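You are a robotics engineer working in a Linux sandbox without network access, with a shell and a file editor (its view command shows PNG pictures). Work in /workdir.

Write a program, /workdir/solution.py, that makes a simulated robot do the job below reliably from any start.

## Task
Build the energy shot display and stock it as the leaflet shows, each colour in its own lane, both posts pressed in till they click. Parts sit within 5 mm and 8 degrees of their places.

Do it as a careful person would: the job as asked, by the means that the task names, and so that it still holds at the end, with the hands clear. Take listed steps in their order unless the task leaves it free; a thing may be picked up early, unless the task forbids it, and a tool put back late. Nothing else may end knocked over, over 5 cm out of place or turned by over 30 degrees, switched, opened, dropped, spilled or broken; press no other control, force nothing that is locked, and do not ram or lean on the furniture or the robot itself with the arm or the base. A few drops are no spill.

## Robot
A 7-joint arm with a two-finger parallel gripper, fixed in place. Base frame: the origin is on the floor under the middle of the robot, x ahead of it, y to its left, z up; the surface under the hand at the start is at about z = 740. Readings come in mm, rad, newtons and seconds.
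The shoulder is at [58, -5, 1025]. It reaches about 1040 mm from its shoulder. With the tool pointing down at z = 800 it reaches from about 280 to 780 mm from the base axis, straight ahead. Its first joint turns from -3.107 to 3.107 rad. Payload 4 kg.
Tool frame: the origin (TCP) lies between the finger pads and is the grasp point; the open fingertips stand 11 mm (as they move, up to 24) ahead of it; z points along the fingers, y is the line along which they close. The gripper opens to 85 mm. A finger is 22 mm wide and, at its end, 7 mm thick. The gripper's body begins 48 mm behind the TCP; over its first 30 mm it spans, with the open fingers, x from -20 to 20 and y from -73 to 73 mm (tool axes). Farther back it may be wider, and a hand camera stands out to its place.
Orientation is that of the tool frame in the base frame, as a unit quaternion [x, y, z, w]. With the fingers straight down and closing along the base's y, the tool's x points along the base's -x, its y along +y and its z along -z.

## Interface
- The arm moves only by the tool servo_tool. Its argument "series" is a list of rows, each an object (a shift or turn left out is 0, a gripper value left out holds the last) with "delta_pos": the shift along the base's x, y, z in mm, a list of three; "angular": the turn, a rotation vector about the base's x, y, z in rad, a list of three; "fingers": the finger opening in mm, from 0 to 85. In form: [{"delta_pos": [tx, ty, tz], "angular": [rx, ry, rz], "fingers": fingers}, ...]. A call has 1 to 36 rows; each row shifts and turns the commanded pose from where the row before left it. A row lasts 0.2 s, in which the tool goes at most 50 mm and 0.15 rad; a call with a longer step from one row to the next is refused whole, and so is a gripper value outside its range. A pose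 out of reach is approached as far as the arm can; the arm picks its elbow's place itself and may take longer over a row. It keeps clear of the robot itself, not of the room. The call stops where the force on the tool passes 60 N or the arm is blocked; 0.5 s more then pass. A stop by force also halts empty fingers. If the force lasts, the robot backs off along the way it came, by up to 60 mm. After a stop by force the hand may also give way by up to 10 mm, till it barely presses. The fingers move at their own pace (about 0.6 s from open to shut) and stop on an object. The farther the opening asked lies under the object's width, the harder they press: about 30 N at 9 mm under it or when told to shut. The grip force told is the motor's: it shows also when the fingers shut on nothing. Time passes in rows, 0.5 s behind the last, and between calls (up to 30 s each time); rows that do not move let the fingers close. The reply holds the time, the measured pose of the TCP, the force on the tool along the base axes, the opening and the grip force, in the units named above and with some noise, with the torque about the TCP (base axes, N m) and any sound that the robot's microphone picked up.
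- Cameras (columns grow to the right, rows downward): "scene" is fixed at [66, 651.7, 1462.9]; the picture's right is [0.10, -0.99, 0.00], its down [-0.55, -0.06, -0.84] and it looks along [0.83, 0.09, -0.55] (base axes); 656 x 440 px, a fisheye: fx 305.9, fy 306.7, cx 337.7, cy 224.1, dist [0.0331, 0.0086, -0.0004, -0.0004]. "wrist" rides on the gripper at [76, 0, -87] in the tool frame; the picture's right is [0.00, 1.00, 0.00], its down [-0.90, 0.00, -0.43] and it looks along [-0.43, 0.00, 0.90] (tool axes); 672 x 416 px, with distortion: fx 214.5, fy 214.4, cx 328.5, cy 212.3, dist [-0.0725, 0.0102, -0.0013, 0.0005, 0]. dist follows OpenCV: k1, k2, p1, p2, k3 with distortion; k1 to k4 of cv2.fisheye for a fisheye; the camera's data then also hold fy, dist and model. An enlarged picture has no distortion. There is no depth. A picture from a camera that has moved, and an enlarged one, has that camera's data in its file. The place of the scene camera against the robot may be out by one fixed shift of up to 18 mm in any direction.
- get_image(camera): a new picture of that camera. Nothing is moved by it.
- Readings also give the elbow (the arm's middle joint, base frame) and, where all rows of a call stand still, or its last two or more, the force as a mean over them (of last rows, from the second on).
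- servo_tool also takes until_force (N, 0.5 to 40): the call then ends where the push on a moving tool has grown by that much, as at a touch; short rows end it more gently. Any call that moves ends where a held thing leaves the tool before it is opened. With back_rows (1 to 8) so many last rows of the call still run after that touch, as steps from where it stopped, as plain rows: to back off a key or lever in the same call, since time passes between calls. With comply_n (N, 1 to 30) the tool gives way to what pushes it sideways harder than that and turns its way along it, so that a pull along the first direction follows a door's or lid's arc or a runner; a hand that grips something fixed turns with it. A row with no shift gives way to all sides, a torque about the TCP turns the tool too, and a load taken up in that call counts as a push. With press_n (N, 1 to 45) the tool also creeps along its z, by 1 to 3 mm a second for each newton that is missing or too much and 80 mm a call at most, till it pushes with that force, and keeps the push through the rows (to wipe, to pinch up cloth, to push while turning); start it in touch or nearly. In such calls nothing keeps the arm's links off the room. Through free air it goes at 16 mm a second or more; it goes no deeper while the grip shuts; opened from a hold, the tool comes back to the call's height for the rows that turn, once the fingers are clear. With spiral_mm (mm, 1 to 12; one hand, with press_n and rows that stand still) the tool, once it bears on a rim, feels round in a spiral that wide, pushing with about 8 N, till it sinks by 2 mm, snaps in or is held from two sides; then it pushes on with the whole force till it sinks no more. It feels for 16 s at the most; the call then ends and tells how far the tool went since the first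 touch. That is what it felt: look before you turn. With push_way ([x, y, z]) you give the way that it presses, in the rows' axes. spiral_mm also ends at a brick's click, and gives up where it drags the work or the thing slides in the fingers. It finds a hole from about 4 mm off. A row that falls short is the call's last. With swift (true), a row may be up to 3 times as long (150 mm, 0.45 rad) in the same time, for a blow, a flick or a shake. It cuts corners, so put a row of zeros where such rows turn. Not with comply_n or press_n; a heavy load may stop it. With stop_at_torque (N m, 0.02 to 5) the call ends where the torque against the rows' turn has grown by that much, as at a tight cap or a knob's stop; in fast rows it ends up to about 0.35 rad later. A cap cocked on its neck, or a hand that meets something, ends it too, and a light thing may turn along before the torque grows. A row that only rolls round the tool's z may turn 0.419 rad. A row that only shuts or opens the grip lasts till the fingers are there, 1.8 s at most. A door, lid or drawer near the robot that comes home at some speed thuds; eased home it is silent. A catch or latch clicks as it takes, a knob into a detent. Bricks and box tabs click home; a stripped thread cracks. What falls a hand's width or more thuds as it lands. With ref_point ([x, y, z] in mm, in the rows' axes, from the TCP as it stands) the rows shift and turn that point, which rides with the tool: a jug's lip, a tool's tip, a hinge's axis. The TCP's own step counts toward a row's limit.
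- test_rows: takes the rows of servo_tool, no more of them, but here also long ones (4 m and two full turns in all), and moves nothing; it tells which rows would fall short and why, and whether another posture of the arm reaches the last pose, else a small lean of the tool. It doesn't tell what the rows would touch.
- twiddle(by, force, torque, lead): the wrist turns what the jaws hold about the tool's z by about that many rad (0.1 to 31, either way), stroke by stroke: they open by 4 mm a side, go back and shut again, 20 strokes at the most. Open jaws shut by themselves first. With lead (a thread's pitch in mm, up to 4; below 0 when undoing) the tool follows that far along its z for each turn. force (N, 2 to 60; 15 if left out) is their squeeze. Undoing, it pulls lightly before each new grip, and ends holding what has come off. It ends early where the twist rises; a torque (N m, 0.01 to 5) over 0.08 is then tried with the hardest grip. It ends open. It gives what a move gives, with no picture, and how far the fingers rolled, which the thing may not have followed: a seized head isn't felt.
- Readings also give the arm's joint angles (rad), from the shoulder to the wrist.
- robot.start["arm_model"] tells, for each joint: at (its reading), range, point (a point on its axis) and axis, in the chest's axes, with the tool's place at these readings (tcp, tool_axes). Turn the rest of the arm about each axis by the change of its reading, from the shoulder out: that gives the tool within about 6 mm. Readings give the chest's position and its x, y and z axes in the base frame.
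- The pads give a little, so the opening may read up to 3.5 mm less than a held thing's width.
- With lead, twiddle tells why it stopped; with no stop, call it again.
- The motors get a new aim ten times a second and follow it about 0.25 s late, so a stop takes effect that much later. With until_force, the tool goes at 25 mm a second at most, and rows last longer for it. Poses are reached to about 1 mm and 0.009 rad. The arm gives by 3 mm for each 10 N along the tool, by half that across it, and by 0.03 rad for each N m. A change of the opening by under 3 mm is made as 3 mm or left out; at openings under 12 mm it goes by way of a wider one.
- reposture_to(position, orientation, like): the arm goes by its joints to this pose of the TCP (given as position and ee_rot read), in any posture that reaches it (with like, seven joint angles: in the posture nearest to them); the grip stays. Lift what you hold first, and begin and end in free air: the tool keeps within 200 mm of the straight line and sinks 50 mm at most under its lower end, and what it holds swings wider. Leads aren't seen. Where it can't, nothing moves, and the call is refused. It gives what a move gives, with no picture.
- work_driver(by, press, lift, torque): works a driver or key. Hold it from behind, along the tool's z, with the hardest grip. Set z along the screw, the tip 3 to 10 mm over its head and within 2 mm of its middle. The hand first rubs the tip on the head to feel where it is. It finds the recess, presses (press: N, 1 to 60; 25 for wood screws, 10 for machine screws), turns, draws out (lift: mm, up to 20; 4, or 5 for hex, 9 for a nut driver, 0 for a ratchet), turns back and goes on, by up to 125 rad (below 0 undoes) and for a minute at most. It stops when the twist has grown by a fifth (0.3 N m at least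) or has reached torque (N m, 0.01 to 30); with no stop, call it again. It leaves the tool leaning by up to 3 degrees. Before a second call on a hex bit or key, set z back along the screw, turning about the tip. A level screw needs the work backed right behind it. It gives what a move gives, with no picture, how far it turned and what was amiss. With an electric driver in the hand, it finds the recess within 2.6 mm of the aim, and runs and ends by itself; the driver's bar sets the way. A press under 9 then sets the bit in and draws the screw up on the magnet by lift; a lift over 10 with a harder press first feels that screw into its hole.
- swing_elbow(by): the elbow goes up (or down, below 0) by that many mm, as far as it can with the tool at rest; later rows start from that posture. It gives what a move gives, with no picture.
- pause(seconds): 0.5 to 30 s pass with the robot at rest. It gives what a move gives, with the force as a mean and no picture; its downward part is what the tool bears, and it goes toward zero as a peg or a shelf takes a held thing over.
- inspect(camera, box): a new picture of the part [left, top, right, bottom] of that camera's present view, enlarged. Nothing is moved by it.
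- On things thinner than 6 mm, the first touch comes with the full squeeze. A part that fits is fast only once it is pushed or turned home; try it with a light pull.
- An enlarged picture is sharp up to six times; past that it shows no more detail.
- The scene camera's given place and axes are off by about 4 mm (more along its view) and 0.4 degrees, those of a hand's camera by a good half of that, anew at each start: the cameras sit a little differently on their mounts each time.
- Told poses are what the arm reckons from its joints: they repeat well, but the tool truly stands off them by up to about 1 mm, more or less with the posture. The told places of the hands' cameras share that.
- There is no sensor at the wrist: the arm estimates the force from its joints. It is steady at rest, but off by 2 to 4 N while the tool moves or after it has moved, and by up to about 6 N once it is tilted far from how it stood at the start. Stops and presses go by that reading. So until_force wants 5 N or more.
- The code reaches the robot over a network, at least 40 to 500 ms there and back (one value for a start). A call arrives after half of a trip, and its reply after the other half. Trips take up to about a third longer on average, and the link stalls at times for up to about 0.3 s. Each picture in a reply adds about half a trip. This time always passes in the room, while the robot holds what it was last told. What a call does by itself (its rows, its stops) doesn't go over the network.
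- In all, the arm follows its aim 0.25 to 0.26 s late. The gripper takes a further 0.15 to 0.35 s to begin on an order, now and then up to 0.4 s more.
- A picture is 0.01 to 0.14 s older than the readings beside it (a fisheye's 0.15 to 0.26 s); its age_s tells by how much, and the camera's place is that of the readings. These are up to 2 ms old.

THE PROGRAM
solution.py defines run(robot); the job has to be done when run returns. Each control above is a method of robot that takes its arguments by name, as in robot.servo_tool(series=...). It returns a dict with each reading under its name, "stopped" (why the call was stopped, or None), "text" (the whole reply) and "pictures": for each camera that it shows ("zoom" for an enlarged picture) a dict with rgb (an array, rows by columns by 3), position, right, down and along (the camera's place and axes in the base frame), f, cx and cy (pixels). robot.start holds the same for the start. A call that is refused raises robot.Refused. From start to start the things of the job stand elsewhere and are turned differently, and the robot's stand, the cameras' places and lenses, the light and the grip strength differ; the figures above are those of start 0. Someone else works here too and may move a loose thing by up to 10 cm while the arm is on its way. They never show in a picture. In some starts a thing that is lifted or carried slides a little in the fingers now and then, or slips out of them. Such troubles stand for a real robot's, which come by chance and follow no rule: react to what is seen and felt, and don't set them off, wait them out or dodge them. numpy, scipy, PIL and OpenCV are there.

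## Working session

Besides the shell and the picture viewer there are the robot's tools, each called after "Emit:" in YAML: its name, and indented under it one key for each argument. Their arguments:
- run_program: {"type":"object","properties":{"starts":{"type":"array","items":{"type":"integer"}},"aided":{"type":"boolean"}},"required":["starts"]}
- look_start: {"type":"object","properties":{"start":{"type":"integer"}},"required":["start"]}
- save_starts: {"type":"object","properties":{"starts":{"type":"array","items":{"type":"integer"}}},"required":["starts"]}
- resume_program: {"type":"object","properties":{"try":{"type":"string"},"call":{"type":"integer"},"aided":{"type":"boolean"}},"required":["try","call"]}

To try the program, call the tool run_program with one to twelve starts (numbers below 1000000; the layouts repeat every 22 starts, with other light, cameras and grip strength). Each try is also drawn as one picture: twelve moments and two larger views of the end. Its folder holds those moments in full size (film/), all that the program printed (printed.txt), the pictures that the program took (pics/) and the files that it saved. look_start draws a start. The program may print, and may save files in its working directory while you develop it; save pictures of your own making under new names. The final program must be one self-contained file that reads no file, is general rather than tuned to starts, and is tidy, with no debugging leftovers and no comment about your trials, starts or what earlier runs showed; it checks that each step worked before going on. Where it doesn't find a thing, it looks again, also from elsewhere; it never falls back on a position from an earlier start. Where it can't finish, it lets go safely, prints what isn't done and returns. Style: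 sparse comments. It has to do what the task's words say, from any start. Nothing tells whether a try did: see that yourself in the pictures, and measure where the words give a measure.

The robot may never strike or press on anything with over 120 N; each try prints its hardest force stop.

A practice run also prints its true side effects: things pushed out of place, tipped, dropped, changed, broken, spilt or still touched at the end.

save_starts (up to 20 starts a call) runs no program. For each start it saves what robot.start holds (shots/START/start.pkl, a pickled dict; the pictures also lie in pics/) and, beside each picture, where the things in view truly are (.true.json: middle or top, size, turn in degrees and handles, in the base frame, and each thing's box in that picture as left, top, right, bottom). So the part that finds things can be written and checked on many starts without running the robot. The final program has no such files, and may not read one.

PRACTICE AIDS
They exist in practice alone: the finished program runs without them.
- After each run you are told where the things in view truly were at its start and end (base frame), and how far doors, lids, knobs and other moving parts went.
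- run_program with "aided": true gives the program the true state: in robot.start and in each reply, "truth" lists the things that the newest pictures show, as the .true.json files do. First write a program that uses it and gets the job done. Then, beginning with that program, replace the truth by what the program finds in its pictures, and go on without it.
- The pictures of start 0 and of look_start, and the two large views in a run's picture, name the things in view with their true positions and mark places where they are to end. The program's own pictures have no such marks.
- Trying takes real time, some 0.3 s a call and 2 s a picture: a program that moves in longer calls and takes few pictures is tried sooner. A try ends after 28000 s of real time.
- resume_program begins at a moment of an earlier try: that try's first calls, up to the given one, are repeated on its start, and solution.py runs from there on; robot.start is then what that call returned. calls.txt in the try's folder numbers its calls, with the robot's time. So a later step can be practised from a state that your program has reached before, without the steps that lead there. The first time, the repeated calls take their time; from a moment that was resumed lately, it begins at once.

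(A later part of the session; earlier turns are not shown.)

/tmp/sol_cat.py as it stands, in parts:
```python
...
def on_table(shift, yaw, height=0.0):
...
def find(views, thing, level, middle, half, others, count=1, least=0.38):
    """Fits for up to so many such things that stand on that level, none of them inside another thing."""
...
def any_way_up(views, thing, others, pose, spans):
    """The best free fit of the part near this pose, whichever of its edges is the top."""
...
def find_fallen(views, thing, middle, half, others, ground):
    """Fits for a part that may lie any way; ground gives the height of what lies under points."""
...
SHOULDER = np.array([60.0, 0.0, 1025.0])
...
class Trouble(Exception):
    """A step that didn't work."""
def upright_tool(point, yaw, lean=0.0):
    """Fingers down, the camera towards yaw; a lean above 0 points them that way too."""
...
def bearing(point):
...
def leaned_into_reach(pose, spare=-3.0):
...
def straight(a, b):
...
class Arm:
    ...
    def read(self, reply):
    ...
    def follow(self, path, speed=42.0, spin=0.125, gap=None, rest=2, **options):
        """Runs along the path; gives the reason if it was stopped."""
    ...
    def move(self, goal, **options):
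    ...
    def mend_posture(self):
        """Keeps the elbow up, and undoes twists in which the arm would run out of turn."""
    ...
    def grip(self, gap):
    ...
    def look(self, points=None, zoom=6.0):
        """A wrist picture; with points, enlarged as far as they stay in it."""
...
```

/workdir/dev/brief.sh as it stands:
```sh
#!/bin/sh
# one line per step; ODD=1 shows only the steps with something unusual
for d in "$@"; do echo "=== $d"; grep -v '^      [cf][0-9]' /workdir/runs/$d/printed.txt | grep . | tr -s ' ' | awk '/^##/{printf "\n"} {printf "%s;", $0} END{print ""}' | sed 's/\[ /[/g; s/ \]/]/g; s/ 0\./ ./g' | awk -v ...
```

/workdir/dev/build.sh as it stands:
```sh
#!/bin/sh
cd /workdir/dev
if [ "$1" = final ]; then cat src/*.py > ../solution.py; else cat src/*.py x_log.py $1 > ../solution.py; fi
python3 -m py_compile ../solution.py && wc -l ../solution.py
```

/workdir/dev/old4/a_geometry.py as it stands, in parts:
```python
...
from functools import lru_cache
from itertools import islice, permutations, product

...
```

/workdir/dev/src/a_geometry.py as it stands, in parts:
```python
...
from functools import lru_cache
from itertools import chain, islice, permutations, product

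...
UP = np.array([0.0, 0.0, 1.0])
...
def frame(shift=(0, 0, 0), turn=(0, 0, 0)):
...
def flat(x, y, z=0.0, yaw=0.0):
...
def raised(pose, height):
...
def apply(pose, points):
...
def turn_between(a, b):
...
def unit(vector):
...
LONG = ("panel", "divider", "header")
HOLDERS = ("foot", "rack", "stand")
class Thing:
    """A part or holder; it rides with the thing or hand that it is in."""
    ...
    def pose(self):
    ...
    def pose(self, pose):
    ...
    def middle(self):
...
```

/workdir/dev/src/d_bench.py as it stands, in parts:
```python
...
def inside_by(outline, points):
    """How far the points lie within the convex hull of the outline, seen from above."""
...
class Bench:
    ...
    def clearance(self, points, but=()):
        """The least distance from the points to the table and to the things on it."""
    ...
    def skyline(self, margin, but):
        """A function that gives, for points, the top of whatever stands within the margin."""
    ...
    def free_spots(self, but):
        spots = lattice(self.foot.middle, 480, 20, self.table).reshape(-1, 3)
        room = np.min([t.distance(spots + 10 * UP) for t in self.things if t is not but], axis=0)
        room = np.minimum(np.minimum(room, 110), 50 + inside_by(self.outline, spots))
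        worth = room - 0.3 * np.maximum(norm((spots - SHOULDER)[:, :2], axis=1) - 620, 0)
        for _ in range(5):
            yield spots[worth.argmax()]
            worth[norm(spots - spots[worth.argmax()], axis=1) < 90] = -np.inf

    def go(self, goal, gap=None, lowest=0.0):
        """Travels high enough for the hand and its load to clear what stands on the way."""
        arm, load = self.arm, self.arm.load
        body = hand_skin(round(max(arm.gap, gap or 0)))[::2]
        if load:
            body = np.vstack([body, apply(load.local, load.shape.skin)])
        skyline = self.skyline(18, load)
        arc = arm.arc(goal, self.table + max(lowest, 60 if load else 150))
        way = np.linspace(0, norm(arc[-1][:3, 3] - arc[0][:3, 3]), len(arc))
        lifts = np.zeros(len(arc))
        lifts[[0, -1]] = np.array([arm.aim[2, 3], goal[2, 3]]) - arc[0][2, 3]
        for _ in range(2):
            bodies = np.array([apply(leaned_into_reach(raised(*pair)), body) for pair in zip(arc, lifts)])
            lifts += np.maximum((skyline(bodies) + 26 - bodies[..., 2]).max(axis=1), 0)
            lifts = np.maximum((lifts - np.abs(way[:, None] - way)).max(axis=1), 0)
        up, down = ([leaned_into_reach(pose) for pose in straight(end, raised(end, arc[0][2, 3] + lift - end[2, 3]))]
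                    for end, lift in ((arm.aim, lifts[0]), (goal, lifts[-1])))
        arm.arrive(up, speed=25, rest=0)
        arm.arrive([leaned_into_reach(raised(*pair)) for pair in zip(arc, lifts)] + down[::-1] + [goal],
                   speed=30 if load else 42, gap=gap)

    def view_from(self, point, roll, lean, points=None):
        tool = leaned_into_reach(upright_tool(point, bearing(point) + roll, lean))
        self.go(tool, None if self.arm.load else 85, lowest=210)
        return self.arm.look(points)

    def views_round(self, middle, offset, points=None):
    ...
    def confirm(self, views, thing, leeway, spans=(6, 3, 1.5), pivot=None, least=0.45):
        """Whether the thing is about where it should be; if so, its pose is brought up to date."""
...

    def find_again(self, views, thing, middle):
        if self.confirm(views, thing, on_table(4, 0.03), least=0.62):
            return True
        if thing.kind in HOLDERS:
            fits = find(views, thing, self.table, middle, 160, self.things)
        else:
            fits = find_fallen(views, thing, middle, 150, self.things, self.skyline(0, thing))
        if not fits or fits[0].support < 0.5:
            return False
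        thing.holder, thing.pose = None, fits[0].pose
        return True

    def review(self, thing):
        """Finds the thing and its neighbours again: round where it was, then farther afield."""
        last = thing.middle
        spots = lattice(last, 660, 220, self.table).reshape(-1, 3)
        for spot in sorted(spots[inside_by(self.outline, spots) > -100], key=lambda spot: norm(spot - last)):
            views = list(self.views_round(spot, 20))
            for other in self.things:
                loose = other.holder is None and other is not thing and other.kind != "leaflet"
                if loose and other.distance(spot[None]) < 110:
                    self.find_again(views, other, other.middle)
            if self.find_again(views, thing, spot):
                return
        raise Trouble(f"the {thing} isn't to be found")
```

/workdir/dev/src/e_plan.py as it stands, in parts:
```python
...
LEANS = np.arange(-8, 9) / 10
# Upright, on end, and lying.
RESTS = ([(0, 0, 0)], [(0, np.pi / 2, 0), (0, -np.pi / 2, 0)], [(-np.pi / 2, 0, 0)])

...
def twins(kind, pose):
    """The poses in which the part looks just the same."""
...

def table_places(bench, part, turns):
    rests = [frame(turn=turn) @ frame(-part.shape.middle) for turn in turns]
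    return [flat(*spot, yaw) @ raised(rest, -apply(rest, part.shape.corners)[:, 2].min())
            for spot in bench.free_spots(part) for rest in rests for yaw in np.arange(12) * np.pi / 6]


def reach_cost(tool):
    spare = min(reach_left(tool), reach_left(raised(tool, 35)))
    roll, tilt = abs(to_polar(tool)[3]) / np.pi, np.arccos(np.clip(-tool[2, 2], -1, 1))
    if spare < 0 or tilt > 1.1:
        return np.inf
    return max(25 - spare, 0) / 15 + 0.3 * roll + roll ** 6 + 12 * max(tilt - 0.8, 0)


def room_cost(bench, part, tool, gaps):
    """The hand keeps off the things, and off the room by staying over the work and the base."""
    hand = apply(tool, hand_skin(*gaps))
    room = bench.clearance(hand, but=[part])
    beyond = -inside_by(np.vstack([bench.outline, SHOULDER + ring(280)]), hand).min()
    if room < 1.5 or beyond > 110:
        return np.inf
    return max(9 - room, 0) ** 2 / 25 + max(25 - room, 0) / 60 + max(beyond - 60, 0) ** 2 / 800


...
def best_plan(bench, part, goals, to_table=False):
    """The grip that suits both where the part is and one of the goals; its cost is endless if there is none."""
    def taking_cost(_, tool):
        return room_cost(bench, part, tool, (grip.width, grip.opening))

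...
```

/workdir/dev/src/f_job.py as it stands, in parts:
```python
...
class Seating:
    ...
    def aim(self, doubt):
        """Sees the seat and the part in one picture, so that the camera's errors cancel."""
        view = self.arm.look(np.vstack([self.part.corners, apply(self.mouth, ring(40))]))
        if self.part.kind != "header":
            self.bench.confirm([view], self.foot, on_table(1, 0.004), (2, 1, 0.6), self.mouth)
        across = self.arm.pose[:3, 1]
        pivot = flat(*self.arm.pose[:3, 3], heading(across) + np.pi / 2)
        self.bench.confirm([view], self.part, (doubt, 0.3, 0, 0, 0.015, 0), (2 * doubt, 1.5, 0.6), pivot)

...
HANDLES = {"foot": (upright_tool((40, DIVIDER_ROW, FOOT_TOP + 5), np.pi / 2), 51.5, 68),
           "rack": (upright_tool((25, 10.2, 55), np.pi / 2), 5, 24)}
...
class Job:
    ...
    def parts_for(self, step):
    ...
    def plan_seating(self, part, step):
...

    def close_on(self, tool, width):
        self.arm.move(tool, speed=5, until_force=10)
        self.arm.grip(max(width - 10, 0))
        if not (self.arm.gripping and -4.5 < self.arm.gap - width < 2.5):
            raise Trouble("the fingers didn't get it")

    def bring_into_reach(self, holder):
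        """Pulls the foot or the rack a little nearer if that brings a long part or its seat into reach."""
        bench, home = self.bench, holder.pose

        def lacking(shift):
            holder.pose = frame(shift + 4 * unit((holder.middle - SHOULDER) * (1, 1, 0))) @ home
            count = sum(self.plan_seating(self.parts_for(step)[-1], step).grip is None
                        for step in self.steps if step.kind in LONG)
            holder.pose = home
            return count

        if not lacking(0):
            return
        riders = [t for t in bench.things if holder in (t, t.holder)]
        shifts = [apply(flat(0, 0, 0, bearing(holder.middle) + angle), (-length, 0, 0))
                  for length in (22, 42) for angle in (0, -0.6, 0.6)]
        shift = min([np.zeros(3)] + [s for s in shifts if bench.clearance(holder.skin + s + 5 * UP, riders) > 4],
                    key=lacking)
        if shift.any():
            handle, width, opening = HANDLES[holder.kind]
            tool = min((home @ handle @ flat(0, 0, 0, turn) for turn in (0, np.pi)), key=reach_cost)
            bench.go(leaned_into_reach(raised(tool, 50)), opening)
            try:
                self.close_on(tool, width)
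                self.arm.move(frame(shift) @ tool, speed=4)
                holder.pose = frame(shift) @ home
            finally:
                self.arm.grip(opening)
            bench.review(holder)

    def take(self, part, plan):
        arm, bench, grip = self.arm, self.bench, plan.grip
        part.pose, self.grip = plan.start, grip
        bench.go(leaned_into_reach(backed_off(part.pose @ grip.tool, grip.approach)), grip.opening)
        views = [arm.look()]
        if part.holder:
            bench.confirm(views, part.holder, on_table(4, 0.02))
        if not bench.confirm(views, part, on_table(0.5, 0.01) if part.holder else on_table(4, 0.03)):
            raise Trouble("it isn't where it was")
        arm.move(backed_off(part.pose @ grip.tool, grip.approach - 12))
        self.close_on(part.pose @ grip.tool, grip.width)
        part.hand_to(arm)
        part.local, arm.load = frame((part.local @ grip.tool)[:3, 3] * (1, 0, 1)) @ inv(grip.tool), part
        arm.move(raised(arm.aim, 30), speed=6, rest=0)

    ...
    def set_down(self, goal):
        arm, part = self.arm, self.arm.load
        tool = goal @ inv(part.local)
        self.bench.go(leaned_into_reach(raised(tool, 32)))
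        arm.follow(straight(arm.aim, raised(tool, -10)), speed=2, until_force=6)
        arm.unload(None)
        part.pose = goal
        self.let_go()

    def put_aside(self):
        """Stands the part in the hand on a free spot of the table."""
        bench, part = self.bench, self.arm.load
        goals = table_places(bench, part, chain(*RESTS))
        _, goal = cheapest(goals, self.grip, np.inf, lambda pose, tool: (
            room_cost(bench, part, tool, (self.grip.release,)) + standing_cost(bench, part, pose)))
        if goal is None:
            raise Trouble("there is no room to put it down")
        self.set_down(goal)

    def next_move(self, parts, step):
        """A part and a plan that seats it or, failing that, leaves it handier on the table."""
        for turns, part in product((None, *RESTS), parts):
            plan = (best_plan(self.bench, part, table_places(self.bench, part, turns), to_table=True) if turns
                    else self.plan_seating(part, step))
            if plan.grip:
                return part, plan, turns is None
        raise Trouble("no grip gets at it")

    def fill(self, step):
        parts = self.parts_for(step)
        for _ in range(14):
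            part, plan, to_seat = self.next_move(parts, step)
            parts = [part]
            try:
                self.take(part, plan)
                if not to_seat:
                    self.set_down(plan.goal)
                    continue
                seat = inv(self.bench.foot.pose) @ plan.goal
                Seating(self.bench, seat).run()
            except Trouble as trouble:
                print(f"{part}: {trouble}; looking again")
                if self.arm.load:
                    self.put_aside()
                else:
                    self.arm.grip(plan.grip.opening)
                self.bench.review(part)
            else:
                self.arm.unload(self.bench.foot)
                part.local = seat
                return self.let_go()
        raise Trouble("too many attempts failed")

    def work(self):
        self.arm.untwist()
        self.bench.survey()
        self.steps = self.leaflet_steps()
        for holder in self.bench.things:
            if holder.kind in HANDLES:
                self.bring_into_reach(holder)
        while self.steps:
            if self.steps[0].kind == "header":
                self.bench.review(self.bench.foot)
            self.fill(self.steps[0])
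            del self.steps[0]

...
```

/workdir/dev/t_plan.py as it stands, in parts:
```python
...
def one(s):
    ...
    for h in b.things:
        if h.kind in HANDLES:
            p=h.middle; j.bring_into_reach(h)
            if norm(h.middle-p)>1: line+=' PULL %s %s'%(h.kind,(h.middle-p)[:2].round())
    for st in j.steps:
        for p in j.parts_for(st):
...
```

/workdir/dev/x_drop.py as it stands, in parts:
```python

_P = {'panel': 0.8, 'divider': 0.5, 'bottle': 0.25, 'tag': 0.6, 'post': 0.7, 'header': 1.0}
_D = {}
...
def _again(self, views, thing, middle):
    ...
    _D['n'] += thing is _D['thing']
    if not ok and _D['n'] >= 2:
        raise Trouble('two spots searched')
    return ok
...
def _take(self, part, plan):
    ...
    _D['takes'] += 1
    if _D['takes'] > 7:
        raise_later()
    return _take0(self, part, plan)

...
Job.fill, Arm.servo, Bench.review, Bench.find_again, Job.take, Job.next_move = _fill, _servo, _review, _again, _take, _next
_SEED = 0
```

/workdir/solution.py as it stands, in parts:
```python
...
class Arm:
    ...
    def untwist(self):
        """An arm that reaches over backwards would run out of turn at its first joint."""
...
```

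```bash
cd /workdir/dev && python3 - <<'E'
p='src/d_bench.py'; s=open(p).read()
a=s.index('    def find_again'); b=s.index('    def review')
s=s[:a]+'''    def sightings(self, views, thing, middle):
        """Fits for the thing: standing on the table, then lying anyhow and looked at more closely."""
        if thing.kind in (*HOLDERS, "bottle", "header"):
            yield from find(views, thing, self.table, middle, 160, self.things)
        if thing.kind not in HOLDERS:
            for fit in find_fallen(views, thing, middle, 150, self.things, self.skyline(0, thing))[:2]:
                seen = Thing(thing.kind, thing.colour, fit.pose)
                if fit.score > 0.38 and inside_by(self.outline, seen.middle[None]) > -160:
                    closer = list(self.views_round(seen.middle, -10, 1.3 * seen.corners - 0.3 * seen.middle))
                    yield any_way_up(closer, thing, self.things, fit.pose, (9, 6, 3, 1.5))

    def find_again(self, views, thing, middle):
        if self.confirm(views, thing, on_table(4, 0.03), least=0.62):
            return True
        for fit in self.sightings(views, thing, middle):
            if fit.support > 0.55:
                thing.holder, thing.pose = None, fit.pose
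                return True
        return False

'''+s[b:]
s=s.replace('''        tool = leaned_into_reach(upright_tool(point, bearing(point) + roll, lean))''','''        tool = leaned_into_reach(upright_tool(point, bearing(point) + roll, lean), spare=8)''')
s=s.replace('''        arm, load = self.arm, self.arm.load
        body =''','''        arm, load = self.arm, self.arm.load
        arm.mend_posture()
        body =''')
s=s.replace("norm((spots - SHOULDER)[:, :2], axis=1) - 620, 0)","norm((spots - SHOULDER)[:, :2], axis=1) - 580, 0)")
open(p,'w').write(s)

p='src/e_plan.py'; s=open(p).read()
a=s.index('def table_places'); b=s.index('def reach_cost')
s=s[:a]+'''def table_places(bench, part, way):
    """Where the part could rest that way; it is laid so that the hand can swing it up sideways."""
    yaws = np.arange(12) * np.pi / 6
    if way == "lying":
        yaws = yaws[3::6] if part.kind in LONG else yaws[::6]
    rests = [frame(turn=turn) @ frame(-part.shape.middle) for turn in RESTS[way]]
    return [flat(*spot, bearing(spot) + yaw) @ raised(rest, -apply(rest, part.shape.corners)[:, 2].min())
            for spot in bench.free_spots(part) for rest in rests for yaw in yaws]


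'''+s[b:]
s=s.replace('''# Upright, on end, and lying.
RESTS = ([(0, 0, 0)], [(0, np.pi / 2, 0), (0, -np.pi / 2, 0)], [(-np.pi / 2, 0, 0)])''','''RESTS = {"upright": [(0, 0, 0)], "on end": [(0, np.pi / 2, 0), (0, -np.pi / 2, 0)], "lying": [(-np.pi / 2, 0, 0)]}''')
s=s.replace('''    if room < 1.5 or beyond > 110:
        return np.inf
    return max(9 - room, 0) ** 2 / 25 + max(25 - room, 0) / 60 + max(beyond - 60, 0) ** 2 / 800''','''    if room < -2 or beyond > 110:
        return np.inf
    return np.interp(room, (-2, 1.5, 5, 9, 25), (14, 2.6, 1, 0.27, 0)) + max(beyond - 60, 0) ** 2 / 800''')
open(p,'w').write(s)

p='src/f_job.py'; s=open(p).read()
a=s.index('    def close_on'); b=s.index('    def take(')
s=s[:a]+'''    def close_on(self, tool, width):
        """Goes in gently; the fingertips may come to rest a little short, on what the part lies on."""
        arm = self.arm
        if arm.follow([leaned_into_reach(pose) for pose in straight(arm.aim, tool)], speed=5, until_force=10):
            arm.move(raised(arm.aim, 1), speed=2)
        if norm(arm.pose[:3, 3] - tool[:3, 3]) > 6 or norm(turn_between(arm.pose, tool)) > 0.05:
            raise Trouble("the fingers don't get round it")
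        arm.grip(max(width - 10, 0))
        if not (arm.gripping and -4.5 < arm.gap - width < 2.5):
            raise Trouble("the fingers didn't get it")

    def pull_needed(self, holder):
        """The least shift of the foot or the rack that brings the long parts and their seats into reach."""
        bench, home = self.bench, holder.pose

        def lacking(shift):
            holder.pose = frame(shift + 4 * unit((holder.middle - SHOULDER) * (1, 1, 0))) @ home
            count = sum(self.plan_seating(self.parts_for(step)[-1], step).grip is None
                        for step in self.steps if step.kind in LONG)
            holder.pose = home
            return count

        riders = [t for t in bench.things if holder in (t, t.holder)]
        shifts = [apply(flat(0, 0, 0, bearing(holder.middle) + angle), (-length, 0, 0))
                  for length, angle in product((22, 42, 80, 140) if lacking(0) else (), (0, -0.6, 0.6))]
        return min([np.zeros(3)] + [s for s in shifts if bench.clearance(holder.skin + s + 5 * UP, riders) > 4],
                   key=lacking)

    def pull(self, holder, shift):
        arm, (handle, width, opening) = self.arm, HANDLES[holder.kind]
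        handle = min(twins(holder.kind, handle), key=lambda tool: reach_cost(holder.pose @ tool))
        self.bench.go(leaned_into_reach(raised(holder.pose @ handle, 50)), opening)
        if self.bench.confirm([arm.look()], holder, on_table(4, 0.02)):
            self.close_on(holder.pose @ handle, width)
            arm.move(frame(shift) @ arm.aim, speed=4)
            holder.pose = frame(shift) @ holder.pose

    def bring_into_reach(self, holder):
        for _ in range(4):
            shift = self.pull_needed(holder)
            if not shift.any():
                return
            goal = holder.middle + shift
            try:
                self.pull(holder, shift)
            except Trouble as trouble:
                print(f"{holder}: {trouble}; looking again")
            self.arm.grip(HANDLES[holder.kind][2])
            self.bench.review(holder)
            if norm(holder.middle - goal) < 5:
                return

'''+s[b:]
s=s.replace('''        tool = goal @ inv(part.local)
        self.bench.go(leaned_into_reach(raised(tool, 32)))
        arm.follow(straight(arm.aim, raised(tool, -10)), speed=2, until_force=6)
''','''        self.bench.go(leaned_into_reach(raised(goal @ inv(part.local), 32)))
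        self.bench.confirm([arm.look(part.corners)], part, (2, 0.3, 2, 0.03, 0.06, 0), (8, 4, 2, 1), arm.pose, 0.35)
        tool = goal @ inv(part.local)
        arm.follow(straight(arm.aim, raised(tool, 12)) + [raised(tool, -10)], speed=2, until_force=6)
''')
s=s.replace('''        goals = table_places(bench, part, chain(*RESTS))
''','''        goals = [pose for way in RESTS for pose in table_places(bench, part, way)]
''')
s=s.replace('''        for turns, part in product((None, *RESTS), parts):
            plan = (best_plan(self.bench, part, table_places(self.bench, part, turns), to_table=True) if turns
                    else self.plan_seating(part, step))
            if plan.grip:
                return part, plan, turns is None''','''        for way, part in product((None, *RESTS), parts):
            plan = (best_plan(self.bench, part, table_places(self.bench, part, way), to_table=True) if way
                    else self.plan_seating(part, step))
            if plan.grip:
                return part, plan, way is None''')
s=s.replace("        self.arm.untwist()\n","")
open(p,'w').write(s)
p='src/a_geometry.py'; s=open(p).read(); s=s.replace('import chain, islice','import islice'); open(p,'w').write(s)
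p='t_plan.py'; s=open(p).read()
s=s.replace("p=h.middle; j.bring_into_reach(h)","p=h.middle; h.pose=frame(j.pull_needed(h))@h.pose")
open(p,'w').write(s)
E
time python3 t_plan.py 2>&1 | sort | cut -c1-200
```

```text
22 464  p.5/1 d.6 d.6 d.6 d1.2 b.2 b.2 b.2 b1.4 b1.8/1 b1.4 b1.4 b1.3 b1.3 t1.1 t1.5 t1.8 p.2 p.2 h.3 15
23 623  p2.0/-5 d.5 d.6 d1.6/2 d2.3/4 b.2 b.2 b.5/1 b1.4 b1.6 b2.0/2 b1.4 b1.6 b2.6/3 t.6 t1.8/1 t3.3/1 p.2 p.2 h.3 16
24 479  p1.0/-1 d.5 d.5 d.5 d.5 b.2 b.2 b.2 b1.4 b1.8/1 b1.5 b2.1/3 b1.3 b2.1/2 t1.5 t2.0 t1.7 p.2 p.2 h.4 14
25 487  p.7/-1 d.5 d.5 d.5 d.5 b.2 b.2 b.2 b1.9/1 b1.8/1 b1.4 b1.9/2 b1.6/1 b1.4 t1.7 t1.9 t1.7 p.2 p.2 h.3 15
26 518  p2.2/-6 d.5 d.5 d.8 d1.5/2 b.2 b.2 b.2 b1.4 b1.8/1 b1.3 b1.4 b2.2/3 b1.4 t1.2 t1.7 t2.1 p.2 p.2 h.3 16
27 454  p1.2/-3 d.7 d.7 d.7 d1.2/1 b.1 b.1 b.1 b1.4 b1.6 b1.4 b1.4 b1.3 b1.7/2 t.7 t1.0 t1.0 p.1 p.1 h.7 15
28 587  p.1 d.7 d.7 d.7 d2.0 b.0 b.2 b.0 b1.4 b2.0/1 b1.4 b1.4 b1.6/1 b1.3 t.7 t1.0 t1.0 p.2 p.7/2 h2.3/6 13
29 448  p.2 d.5 d.5 d.6 d.6 b.6/-1 b.2 b.2 b1.3 b1.5 b1.3 b2.4/3 b2.0/2 b1.3 t.6 t.9 t.9 p.2 p.2 h.6 13
30 528  p2.8/-8 d.5 d.5 d1.0/1 d1.9/3 b.2 b.2 b.2 b1.4 b1.8/1 b1.4 b2.6/4 b2.1/3 b1.4 t1.4 t1.9 t2.1 p.2 p.2 h.4 14
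31 517  p1.4/-3 d.6 d.6 d.8 d1.7/2 b.3 b.2 b.2 b1.4 b1.8/1 b1.9 b1.3 b1.6/2 b1.6/2 t1.3 t1.8 t2.1 p.2 p.2 h.4 14
32 527  p1.1/-2 d.5 d.5 d.5 d1.1/1 b.2 b.3 b.2 b1.5 b1.8/1 b1.4 b3.4/5 b1.4 b2.6/4 t1.5 t2.1 t2.0 p.2 p.2 h.4 14
33 439  p.3 d.5 d.5 d.5 d.5 b.2 b.2 b.2 b1.4 b1.9/1 b1.4 b1.4 b1.7/2 b1.7/1 t1.8 t1.7 t1.5 p.2 p.2 h.3 10
34 494  PULL rack [ -3. -22.] p3.4/-5 d.5 d.5 d.5 d.5 b.2 b.2 b.2 b1.4 b1.8/1 b1.8/1 b1.3 b1.3 b2.4/3 t1.2 t1.6 t2.0 p.2 p.2 h.4 17
35 471  p.6 d.7 d.7 d.7 d1.5/1 b.1 b.2 b.3 b1.3 b1.7 b1.4 b1.3 b2.3/3 b1.3 t.7 t1.0 t1.0 p.1 p.2 h.2 16
36 542  p4.3/5 d.6 d.6 d.6 d1.1 b.1 b.1 b.1 b1.4 b1.8/1 b1.4 b1.7/2 b1.8/2 b1.3 t.8 t1.0 t1.1 p.2 p.4/1 h.3 16
37 444  p.1 d.6 d.7 d.7 d.7 b.1 b.0 b.1 b1.3 b1.8 b1.4 b1.4 b2.2/3 b2.8/4 t.7 t1.0 t1.0 p.2 p.1 h1.0/-2 15
38 613  PULL foot [-24. -34.] PULL rack [ -1. -22.] p5.1/5 d.6 d.8 d1.6/2 d3.9/4 b.1 b.1 b.3 b1.3 b1.8 b1.9/1 b1.4 b3.2/5 b1.4 t.7 t1.0 t1.1 p.2 p.9/3 h.5/1 34
39 620  p1.9/6 d.6 d.6 d1.0 d3.4/5 b.3 b.1 b.4/1 b1.3 b2.0/2 b2.0/2 b1.4 b2.3/3 b1.3 t.8 t1.1 t1.1 p.2 p1.0/3 h.8 18
40 462  p.3 d.5 d.5 d.5 d.5 b.2 b.2 b.3 b1.9/1 b1.8/1 b1.8/1 b2.1/3 b1.8/2 b2.1/3 t1.6 t2.0 t1.7 p.2 p.2 h1.0/-2 17
41 537  p1.6/-4 d.6 d.6 d1.8/2 d2.7/5 b.1 b.1 b.1 b1.3 b1.7 b1.4 b1.7/1 b1.3 b1.8/2 t.7 t1.0 t2.3/-3 p.1 p.2 h.2 19
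real	2m48.961s
user	4m59.033s
sys	0m16.736s
```

```bash
cd /workdir/dev && python3 - <<'E'
p='src/e_plan.py'; s=open(p).read()
s=s.replace("def room_cost(bench, part, tool, gaps):","def room_cost(bench, part, tool, gaps, least=1.5):").replace("if room < -2 or beyond","if room < least or beyond")
s=s.replace("return room_cost(bench, part, tool, (grip.width, grip.opening))","return room_cost(bench, part, tool, (grip.width, grip.opening), -2 if to_table else 1.5)")
open(p,'w').write(s)
p='src/f_job.py'; s=open(p).read()
s=s.replace("def next_move(self, parts, step):","def next_move(self, parts, step, ways):").replace("product((None, *RESTS), parts)","product((None, *ways), parts)")
s=s.replace('''        parts = self.parts_for(step)
        for _ in range(14):
            part, plan, to_seat = self.next_move(parts, step)
            parts = [part]
            try:
                self.take(part, plan)
''','''        parts, taken = self.parts_for(step), True
        for _ in range(14):
            part, plan, to_seat = self.next_move(parts, step, RESTS if taken else reversed(RESTS))
            parts, taken = [part], to_seat
            try:
                self.take(part, plan)
                taken = True
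''')
open(p,'w').write(s)
E
./build.sh
```

```text
1663 ../solution.py
```

Emit:
run_program:
  starts: [8,17,16,18]
  aided: true

```text
start 8: the program ran to its end; ended at 939 s after 380 calls; force stops 0; side effects: none; picture: runs/016_start8/film.png
truly, at the start (base frame, mm): display foot middle [347.0, 443.0, 762.0], turned -40.0 degrees; lane divider middle [22.0, 741.0, 781.0], turned 52.0 degrees; lane divider middle [62.0, 710.0, 781.0], turned 52.0 degrees; lane divider middle [101.0, 679.0, 781.0], turned 52.0 degrees; lane divider middle [140.0, 648.0, 781.0], turned 52.0 degrees; yellow panel middle [152.0, 784.0, 794.0], turned -38.0 degrees; header sign middle [186.0, 351.0, 773.0], turned -54.0 degrees; orange price tag middle [-9.0, 580.0, 778.0], turned -38.0 degrees; orange shot bottle middle [568.0, 373.0, 795.0], turned 116.0 degrees; orange shot bottle middle [580.0, 272.0, 795.0], turned -21.0 degrees; orange shot bottle middle [590.0, 591.0, 795.0], turned -23.0 degrees; green price tag middle [82.0, 553.0, 778.0], turned -38.0 degrees; green shot bottle middle [428.0, 173.0, 795.0], turned -79.0 degrees; green shot bottle middle [579.0, 175.0, 795.0], turned 166.0 degrees; green shot bottle middle [726.0, 365.0, 795.0], turned -178.0 degrees; purple price tag middle [-56.0, 662.0, 778.0], turned -38.0 degrees
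truly, at the end (base frame, mm): display foot middle [347.0, 443.0, 762.0], turned -40.0 degrees; lane divider middle [437.0, 364.0, 782.0], turned 50.0 degrees; lane divider middle [375.0, 415.0, 782.0], turned 50.0 degrees; lane divider middle [314.0, 466.0, 782.0], turned 50.0 degrees; lane divider middle [252.0, 517.0, 782.0], turned 50.0 degrees; yellow panel middle [396.0, 503.0, 795.0], turned 140.0 degrees; header sign middle [403.0, 512.0, 915.0], turned -40.0 degrees; orange price tag middle [228.0, 425.0, 779.0], turned 140.0 degrees; orange shot bottle middle [313.0, 527.0, 801.0], turned 91.0 degrees; orange shot bottle middle [283.0, 491.0, 801.0], turned 75.0 degrees; orange shot bottle middle [254.0, 456.0, 801.0], turned -47.0 degrees; green price tag middle [289.0, 374.0, 779.0], turned 140.0 degrees; green shot bottle middle [345.0, 441.0, 801.0], turned 29.0 degrees; green shot bottle middle [374.0, 476.0, 801.0], turned -113.0 degrees; green shot bottle middle [315.0, 405.0, 801.0], turned -127.0 degrees; purple price tag middle [352.0, 322.0, 779.0], turned 140.0 degrees
                                                                                                                                                                                                                                                                                                                                                                                                                                                                                                                                                                                                                                                                                                                                                                                                                                                                                                                                                                                                                                                                                                                                                                                                                                                                                                                                       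                                                                                                                                                                                                                                                                                                                                                                                                                                                                                                                                                                                                                                                                                                                                                                                                                                                                                                                                                                                                                                                                                                                                                                                                                                                           .

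start 17: the program ran to its end; ended at 902 s after 374 calls; force stops 0; side effects: none; picture: runs/016_start17/film.png
truly, at the start (base frame, mm): display foot middle [412.0, 510.0, 763.0], turned 34.0 degrees; lane divider middle [53.0, 727.0, 782.0], turned 44.0 degrees; lane divider middle [88.0, 691.0, 782.0], turned 44.0 degrees; lane divider middle [122.0, 655.0, 782.0], turned 44.0 degrees; lane divider middle [157.0, 619.0, 782.0], turned 44.0 degrees; yellow panel middle [188.0, 753.0, 795.0], turned -46.0 degrees; header sign middle [225.0, 348.0, 774.0], turned -21.0 degrees; orange price tag middle [1.0, 573.0, 779.0], turned -46.0 degrees; orange shot bottle middle [486.0, 134.0, 796.0], turned -100.0 degrees; orange shot bottle middle [555.0, 63.0, 796.0], turned -134.0 degrees; orange shot bottle middle [471.0, 275.0, 796.0], turned -116.0 degrees; green price tag middle [87.0, 534.0, 779.0], turned -46.0 degrees; green shot bottle middle [668.0, 484.0, 796.0], turned 98.0 degrees; green shot bottle middle [543.0, 308.0, 796.0], turned -86.0 degrees; green shot bottle middle [684.0, 375.0, 796.0], turned 4.0 degrees; purple price tag middle [-35.0, 661.0, 779.0], turned -46.0 degrees
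truly, at the end (base frame, mm): display foot middle [412.0, 510.0, 763.0], turned 34.0 degrees; lane divider middle [514.0, 574.0, 783.0], turned 124.0 degrees; lane divider middle [447.0, 530.0, 783.0], turned 124.0 degrees; lane divider middle [381.0, 485.0, 783.0], turned 124.0 degrees; lane divider middle [315.0, 440.0, 783.0], turned 124.0 degrees; yellow panel middle [369.0, 575.0, 796.0], turned -146.0 degrees; header sign middle [362.0, 584.0, 915.0], turned -146.0 degrees; orange price tag middle [397.0, 391.0, 780.0], turned -145.0 degrees; orange shot bottle middle [348.0, 463.0, 802.0], turned -66.0 degrees; orange shot bottle middle [374.0, 425.0, 802.0], turned -85.0 degrees; orange shot bottle middle [322.0, 501.0, 802.0], turned -67.0 degrees; green price tag middle [463.0, 436.0, 780.0], turned -146.0 degrees; green shot bottle middle [440.0, 469.0, 802.0], turned 148.0 degrees; green shot bottle middle [414.0, 507.0, 802.0], turned -83.0 degrees; green shot bottle middle [388.0, 546.0, 802.0], turned 68.0 degrees; purple price tag middle [529.0, 481.0, 780.0], turned -146.0 degrees
                                                                                                                                                                                                                                                                                                                                                                                                                                                                                                                                                                                                                                                                                                                                                                                                                                                                                                                                                                                                                                                                                                                                                                                                                                                                                                                               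                                                                                                                                                                                                                                                                                                                                                                                                                                                                                                                                                                                                                                                                                                                                                                                                                                                                                                                                                                                                                                                                                                                                                                                                                                                                   .

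start 16: the program ran to its end; ended at 934 s after 428 calls; force stops 0; side effects: none; picture: runs/016_start16/film.png
truly, at the start (base frame, mm): display foot middle [440.0, 533.0, 746.0], turned 40.0 degrees; lane divider middle [46.0, 777.0, 765.0], turned 48.0 degrees; lane divider middle [83.0, 744.0, 765.0], turned 48.0 degrees; lane divider middle [121.0, 711.0, 765.0], turned 48.0 degrees; lane divider middle [158.0, 677.0, 765.0], turned 48.0 degrees; yellow panel middle [179.0, 813.0, 778.0], turned -42.0 degrees; header sign middle [203.0, 372.0, 757.0], turned -58.0 degrees; orange price tag middle [6.0, 619.0, 762.0], turned -42.0 degrees; orange shot bottle middle [462.0, 139.0, 779.0], turned 172.0 degrees; orange shot bottle middle [369.0, 275.0, 779.0], turned 57.0 degrees; orange shot bottle middle [602.0, 43.0, 779.0], turned 3.0 degrees; green price tag middle [95.0, 587.0, 762.0], turned -42.0 degrees; green shot bottle middle [751.0, 445.0, 779.0], turned 8.0 degrees; green shot bottle middle [442.0, 266.0, 779.0], turned -62.0 degrees; green shot bottle middle [543.0, 416.0, 779.0], turned 162.0 degrees; purple price tag middle [-37.0, 704.0, 762.0], turned -42.0 degrees
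truly, at the end (base frame, mm): display foot middle [415.0, 498.0, 746.0], turned 40.0 degrees; lane divider middle [510.0, 572.0, 766.0], turned 130.0 degrees; lane divider middle [448.0, 521.0, 766.0], turned 130.0 degrees; lane divider middle [387.0, 469.0, 766.0], turned 130.0 degrees; lane divider middle [326.0, 418.0, 766.0], turned 130.0 degrees; yellow panel middle [365.0, 557.0, 779.0], turned -140.0 degrees; header sign middle [359.0, 564.0, 898.0], turned -140.0 degrees; orange price tag middle [413.0, 378.0, 763.0], turned -140.0 degrees; orange shot bottle middle [327.0, 477.0, 785.0], turned -118.0 degrees; orange shot bottle middle [356.0, 443.0, 785.0], turned 67.0 degrees; orange shot bottle middle [386.0, 408.0, 785.0], turned 43.0 degrees; green price tag middle [473.0, 428.0, 763.0], turned -140.0 degrees; green shot bottle middle [448.0, 459.0, 785.0], turned 123.0 degrees; green shot bottle middle [418.0, 494.0, 785.0], turned -52.0 degrees; green shot bottle middle [389.0, 530.0, 785.0], turned 97.0 degrees; purple price tag middle [535.0, 480.0, 763.0], turned -140.0 degrees
                                                                                                                                                                                                                                                                                                                                                                                                                                                                                                                                                                                                                                                                                                                                                                                                                                                                                                                                                                                                                                                                                                                                                                                                                                                                                                                                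                                                                                                                                                                                                                                                                                                                                                                                                                                                                                                                                                                                                                                                                                                                                                                                                                                                                                                                                                                                                                                                                                                                                                                                                                                                                  .

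start 18: the program ran to its end; ended at 847 s after 374 calls; force stops 0; side effects: none; picture: runs/016_start18/film.png
truly, at the start (base frame, mm): display foot middle [518.0, -60.0, 757.0], turned -94.0 degrees; lane divider middle [520.0, 326.0, 776.0], turned 1.0 degrees; lane divider middle [520.0, 276.0, 776.0], turned 1.0 degrees; lane divider middle [521.0, 226.0, 776.0], turned 1.0 degrees; lane divider middle [522.0, 176.0, 776.0], turned 1.0 degrees; yellow panel middle [636.0, 253.0, 789.0], turned -89.0 degrees; header sign middle [309.0, -61.0, 768.0], turned -95.0 degrees; orange price tag middle [376.0, 249.0, 773.0], turned -89.0 degrees; orange shot bottle middle [517.0, -612.0, 790.0], turned 44.0 degrees; orange shot bottle middle [372.0, -268.0, 790.0], turned 167.0 degrees; orange shot bottle middle [764.0, -91.0, 790.0], turned -30.0 degrees; green price tag middle [412.0, 162.0, 773.0], turned -89.0 degrees; green shot bottle middle [281.0, -439.0, 790.0], turned -159.0 degrees; green shot bottle middle [372.0, -89.0, 790.0], turned 0.0 degrees; green shot bottle middle [659.0, -409.0, 790.0], turned 57.0 degrees; purple price tag middle [410.0, 338.0, 773.0], turned -89.0 degrees
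truly, at the end (base frame, mm): display foot middle [518.0, -60.0, 757.0], turned -94.0 degrees; lane divider middle [507.0, -180.0, 777.0], turned -3.0 degrees; lane divider middle [512.0, -100.0, 777.0], turned -4.0 degrees; lane divider middle [517.0, -20.0, 777.0], turned -4.0 degrees; lane divider middle [522.0, 60.0, 777.0], turned -4.0 degrees; yellow panel middle [596.0, -65.0, 790.0], turned 86.0 degrees; header sign middle [606.0, -65.0, 909.0], turned -94.0 degrees; orange price tag middle [433.0, 25.0, 774.0], turned 87.0 degrees; orange shot bottle middle [474.0, 23.0, 796.0], turned 131.0 degrees; orange shot bottle middle [520.0, 20.0, 796.0], turned -62.0 degrees; orange shot bottle middle [566.0, 17.0, 796.0], turned -19.0 degrees; green price tag middle [428.0, -55.0, 774.0], turned 86.0 degrees; green shot bottle middle [561.0, -63.0, 796.0], turned -132.0 degrees; green shot bottle middle [515.0, -60.0, 796.0], turned -78.0 degrees; green shot bottle middle [469.0, -57.0, 796.0], turned 144.0 degrees; purple price tag middle [423.0, -135.0, 774.0], turned 86.0 degrees
                                                                                                                                                                                                                                                                                                                                                                                                                                                                                                                                                                                                                                                                                                                                                                                                                                                                                                                                                                                                                                                                                                                                                                                                                                                                                                                                           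                                                                                                                                                                                                                                                                                                                                                                                                                                                                                                                                                                                                                                                                                                                                                                                                                                                                                                                                                                                                                                                                                                                                                                                                                                                       .
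```

```bash
cd /workdir && ODD=1 W=420 dev/brief.sh 016_start8 016_start17 016_start16 016_start18; cd dev; python3 t_events.py 016; python3 t_elbow.py 016; grep -c swing ../runs/016*/printed.txt; grep -h swing ../runs/016_start17/printed.txt | head -3 | cut -c1-250
```

```text
=== 016_start8
## c293 purple tag; ra .98; ta .95; fo .70; ta .33 d1.2; down [0.1 .1 6.]; touch -6.4; fo .82; ta .87 d1.3; down [0. . -22.1];
## c360 red header; he .95 d1.5; touch .8; he .98; down [-0.3 .6 -15.6];The display is built and stocked.;cpu 65 clock 939.2; .;
=== 016_start17
## c143 green bottle; bo .76; fo .76; bo .49; down [-0.1 -0.8 -19.5];
## c353 red header; he .99; touch .9; he .99; down [-0.7 -0.4 -15.9];The display is built and stocked.;cpu 64 clock 901.5; .;
=== 016_start16
 fo .94; REVIEW c40 black foot; fo .90 d1.4; at [416. 496. 746.] [0. . 1.]; ra .85; REVIEW c57 wood rack; ra .75 d3.8; at [95. 701. 742.] [0. . 1.];
## c66 yellow panel; ra .82; pa .37;yellow panel: it isn't where it was; looking again; REVIEW c70 yellow panel; ra .76; pa .80 d4.2; at [176. 791. 778.] [0. . 1.]; ra .82; pa .83; touch -0.5; fo .97; pa .96; down [0.2 .4 -21.9];
## c340 purple tag; ra .72 d3.1; ta .96; fo .78; ta .59; down [-0.7 -0. -0.]; touch -0.5; fo .78; ta .82; down [-0.5 -0.6 -22.3];
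## c408 red header; he .92; touch 1.0; he .97; down [-0.1 -0.6 -16.];The display is built and stocked.;cpu 83 clock 934.2; .;
=== 016_start18
## c354 red header; he .76; touch 1.2; he .99; down [-0.7 .2 -15.5];The display is built and stocked.;cpu 65 clock 847.2; .;
016_start16
  moved 43 display foot [415. 497. 746.] 44 0
  moved 59 lane divider [ 46. 760. 765.] 17 0
  moved 59 lane divider [ 83. 726. 765.] 18 0
  moved 59 lane divider [120. 691. 765.] 20 0
  moved 59 lane divider [157. 659. 765.] 18 0
  moved 59 yellow panel [176. 793. 778.] 20 4
  moved 59 orange price tag [  4. 601. 762.] 18 0
  moved 59 green price tag [ 93. 569. 762.] 18 0
  moved 59 purple price tag [-38. 686. 762.] 18 0
  moved 88 lane divider [ 44. 758. 765.] 3 0
  moved 88 lane divider [ 81. 724. 765.] 3 0
  moved 88 lane divider [118. 689. 765.] 3 0
  moved 88 lane divider [155. 656. 765.] 4 0
  moved 88 yellow panel [365. 556. 887.] 322 1
  moved 88 orange price tag [  2. 599. 762.] 3 0
  moved 88 green price tag [ 90. 566. 762.] 4 0
  moved 88 purple price tag [-41. 684. 762.] 4 4
  moved 94 yellow panel [364. 556. 814.] 73 0
  moved 100 yellow panel [365. 557. 779.] 35 0
  moved 119 lane divider [326. 417. 766.] 35 0
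  moved 138 lane divider [387. 469. 766.] 35 0
  moved 157 lane divider [448. 521. 766.] 35 0
  moved 177 lane divider [510. 572. 766.] 35 0
  moved 192 orange shot bottle [356. 443. 785.] 46 0
  moved 207 green shot bottle [418. 494. 785.] 46 0
  moved 237 orange shot bottle [327. 477. 785.] 45 0
  moved 252 green shot bottle [389. 529. 785.] 45 0
  moved 282 orange shot bottle [386. 408. 785.] 46 0
  moved 297 green shot bottle [448. 458. 785.] 47 0
  moved 327 orange price tag [413. 377. 763.] 46 1
  moved 342 green price tag [473. 428. 763.] 48 0
  slide 351 purple price tag [-0.4 -0.2  0.4] 4
  slide 359 purple price tag [1.  0.  0.6] 4
  moved 365 purple price tag [535. 480. 763.] 35 1
016_start17
  moved 54 yellow panel [369. 575. 796.] 36 0
  moved 73 lane divider [315. 440. 783.] 36 0
  moved 92 lane divider [381. 485. 783.] 36 0
  moved 111 lane divider [447. 530. 783.] 36 0
  moved 130 lane divider [514. 574. 783.] 36 0
  moved 145 orange shot bottle [348. 463. 802.] 47 0
  moved 160 green shot bottle [414. 507. 802.] 45 0
  moved 190 orange shot bottle [322. 501. 802.] 46 0
  moved 205 green shot bottle [388. 546. 802.] 47 0
  moved 235 orange shot bottle [374. 425. 802.] 46 0
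  moved 250 green shot bottle [440. 469. 802.] 46 0
  moved 280 orange price tag [397. 391. 780.] 47 0
  moved 295 green price tag [463. 436. 780.] 47 0
  moved 310 purple price tag [529. 481. 780.] 47 0
  slide 369 header sign [ 0.1  0.5 -2.5] 1
016_start18
  moved 53 yellow panel [596. -65. 790.] 36 0
  moved 72 lane divider [522.  60. 777.] 36 0
  moved 91 lane divider [517. -20. 777.] 36 0
  moved 110 lane divider [ 512. -100.  777.] 36 0
  moved 129 lane divider [ 507. -180.  777.] 36 0
  moved 145 orange shot bottle [520.  20. 796.] 46 0
  moved 160 green shot bottle [515. -60. 796.] 46 0
  moved 190 orange shot bottle [566.  17. 796.] 46 0
  moved 205 green shot bottle [561. -63. 796.] 46 0
  moved 235 orange shot bottle [474.  23. 796.] 46 0
  moved 250 green shot bottle [469. -57. 796.] 46 0
  moved 280 orange price tag [433.  25. 774.] 48 0
  moved 295 green price tag [428. -55. 774.] 47 0
  moved 311 purple price tag [ 423. -135.  774.] 46 0
016_start8
  moved 53 yellow panel [397. 503. 795.] 36 0
  moved 72 lane divider [252. 517. 782.] 36 0
  moved 91 lane divider [314. 466. 782.] 36 0
  moved 110 lane divider [375. 415. 782.] 36 0
  moved 129 lane divider [437. 364. 782.] 36 0
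  moved 144 orange shot bottle [283. 491. 801.] 48 0
  moved 159 green shot bottle [345. 441. 801.] 48 0
  moved 189 orange shot bottle [313. 527. 801.] 47 0
  moved 204 green shot bottle [374. 476. 801.] 45 0
  moved 234 orange shot bottle [254. 456. 801.] 45 0
  moved 249 green shot bottle [315. 405. 801.] 47 0
  moved 280 orange price tag [228. 425. 780.] 46 1
  moved 296 green price tag [289. 374. 779.] 47 0
  moved 318 purple price tag [352. 322. 779.] 36 0
/016_start16 min [ 0.18  0.23 -0.52  0.34 -0.56  0.16 -1.9 ] max [1.86 1.29 1.11 2.16 0.3  1.67 2.12] off -7.0 [ 23.  67. 129.]
/016_start17 min [ 0.04  0.23 -0.76  0.38 -0.59  0.26 -1.96] max [1.9  1.31 1.24 2.22 0.6  1.66 2.36] off -9.0 [ 33.  77. 141.]
/016_start18 min [-0.94  0.17 -0.93  0.61 -0.75  0.18 -2.85] max [0.79 1.13 0.98 2.37 0.74 1.5  1.8 ] off 16.0 [ 36. 101. 150.]
s/016_start8 min [ 0.22  0.2  -1.04  0.58 -1.01  0.3  -2.91] max [1.83 1.26 1.3  2.24 0.84 1.68 2.64] off -27.0 [ 28.  78. 208.]
../runs/016_start16/printed.txt:0
../runs/016_start17/printed.txt:1
../runs/016_start18/printed.txt:2
../runs/016_start8/printed.txt:2
      c32 96s swing 0 {'by': 300} [496.4, 265.1, 1084.6] F [-1.9, -1.2, -0.2] g 85.1 0.0  {'out of reach, approached as far as the arm can': 'row 1'}
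```

```bash
cd /workdir/dev && python3 - <<'E'
p='src/f_job.py'; s=open(p).read()
s=s.replace('''        if part.holder:
            bench.confirm(views, part.holder, on_table(4, 0.02))
        if not bench.confirm(views, part, on_table(0.5, 0.01) if part.holder else on_table(4, 0.03)):
            raise Trouble("it isn't where it was")
''','''        held = part.holder and bench.confirm(views, part.holder, on_table(4, 0.02))
        if not (bench.confirm(views, part, on_table(0.5, 0.01) if held else on_table(4, 0.03)) or held):
            raise Trouble("it isn't where it was")
''')
s=s.replace('''        self.bench.confirm([view], self.part, (doubt, 0.3, 0, 0, 0.015, 0), (2 * doubt, 1.5, 0.6), pivot)''','''        swing = 2 / norm(self.part.shape.size)
        self.bench.confirm([view], self.part, (doubt, 0.3, 0, 0, swing, 0), (4, 2, 1.2, 0.6), pivot)''') if 0 else s
open(p,'w').write(s)
p='x_drop.py'; s=open(p).read()
s=s.replace("_D['n'] >= 2","_D['n'] >= 5").replace("two spots","five spots").replace("_SEED = 0","_SEED = 1").replace("""    if _D['takes'] > 7:
        raise_later()
""","").replace("'divider': 0.5","'divider': 0.3").replace("'tag': 0.6","'tag': 0.4").replace("'bottle': 0.25","'bottle': 0.35")
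open(p,'w').write(s)
E
cat t_events.py; ./build.sh x_drop.py
```

```text
"""aided runs: things that move without the hand, and things that shift in the hand"""
import sys,glob,pickle,numpy as np
from scipy.spatial.transform import Rotation as R
np.set_printoptions(precision=1,suppress=True,linewidth=200)
for d in sorted(glob.glob('/workdir/runs/'+sys.argv[1]+'*')):
    L=pickle.load(open(d+'/log.pkl','rb')); print(d.split('/')[-1]); known=[]; inhand=None
    for i,(n,kw,q) in enumerate(L):
        if 'ee_rot' in q: P=np.array(q['position']); M=R.from_quat(q['ee_rot']).as_matrix(); F=q['finger_force']
        if q.get('heard') and 'press_n' not in kw: print('  heard',i,q['heard'])
        if F<5: inhand=None
        if not q['pictures']: continue
        T=q.get('truth',[])
        held=None
        if F>5 and T:
            t=min(T,key=lambda t:np.linalg.norm(t['centre']-P))
            if np.linalg.norm(t['centre']-P)<52:
                held=t; loc=M.T@(t['centre']-P)
                if inhand is None: inhand=loc
                elif np.abs(loc-inhand).max()>1.8 or t['tilt']>1: print('  slide',i,t['name'],loc-inhand,t['tilt']); inhand=loc
        for t in T:
            c=np.array(t['centre'])
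            old=[k for k in known if k[0]==t['name']]
            dmin=min([np.linalg.norm(k[1]-c) for k in old]+[999])
            if dmin>2.5:
                known.append((t['name'],c))
                if i>22 and t is not held and np.linalg.norm((c-P)[:2])>0 and not (np.linalg.norm((c-P)[:2])<70 and 30<dmin<43 and c[2]<P[2]) and 'purple shot' not in t['name'] and 'post' not in t['name']: print('  moved',i,t['name'],c,round(dmin),t['tilt'])
1732 ../solution.py
```

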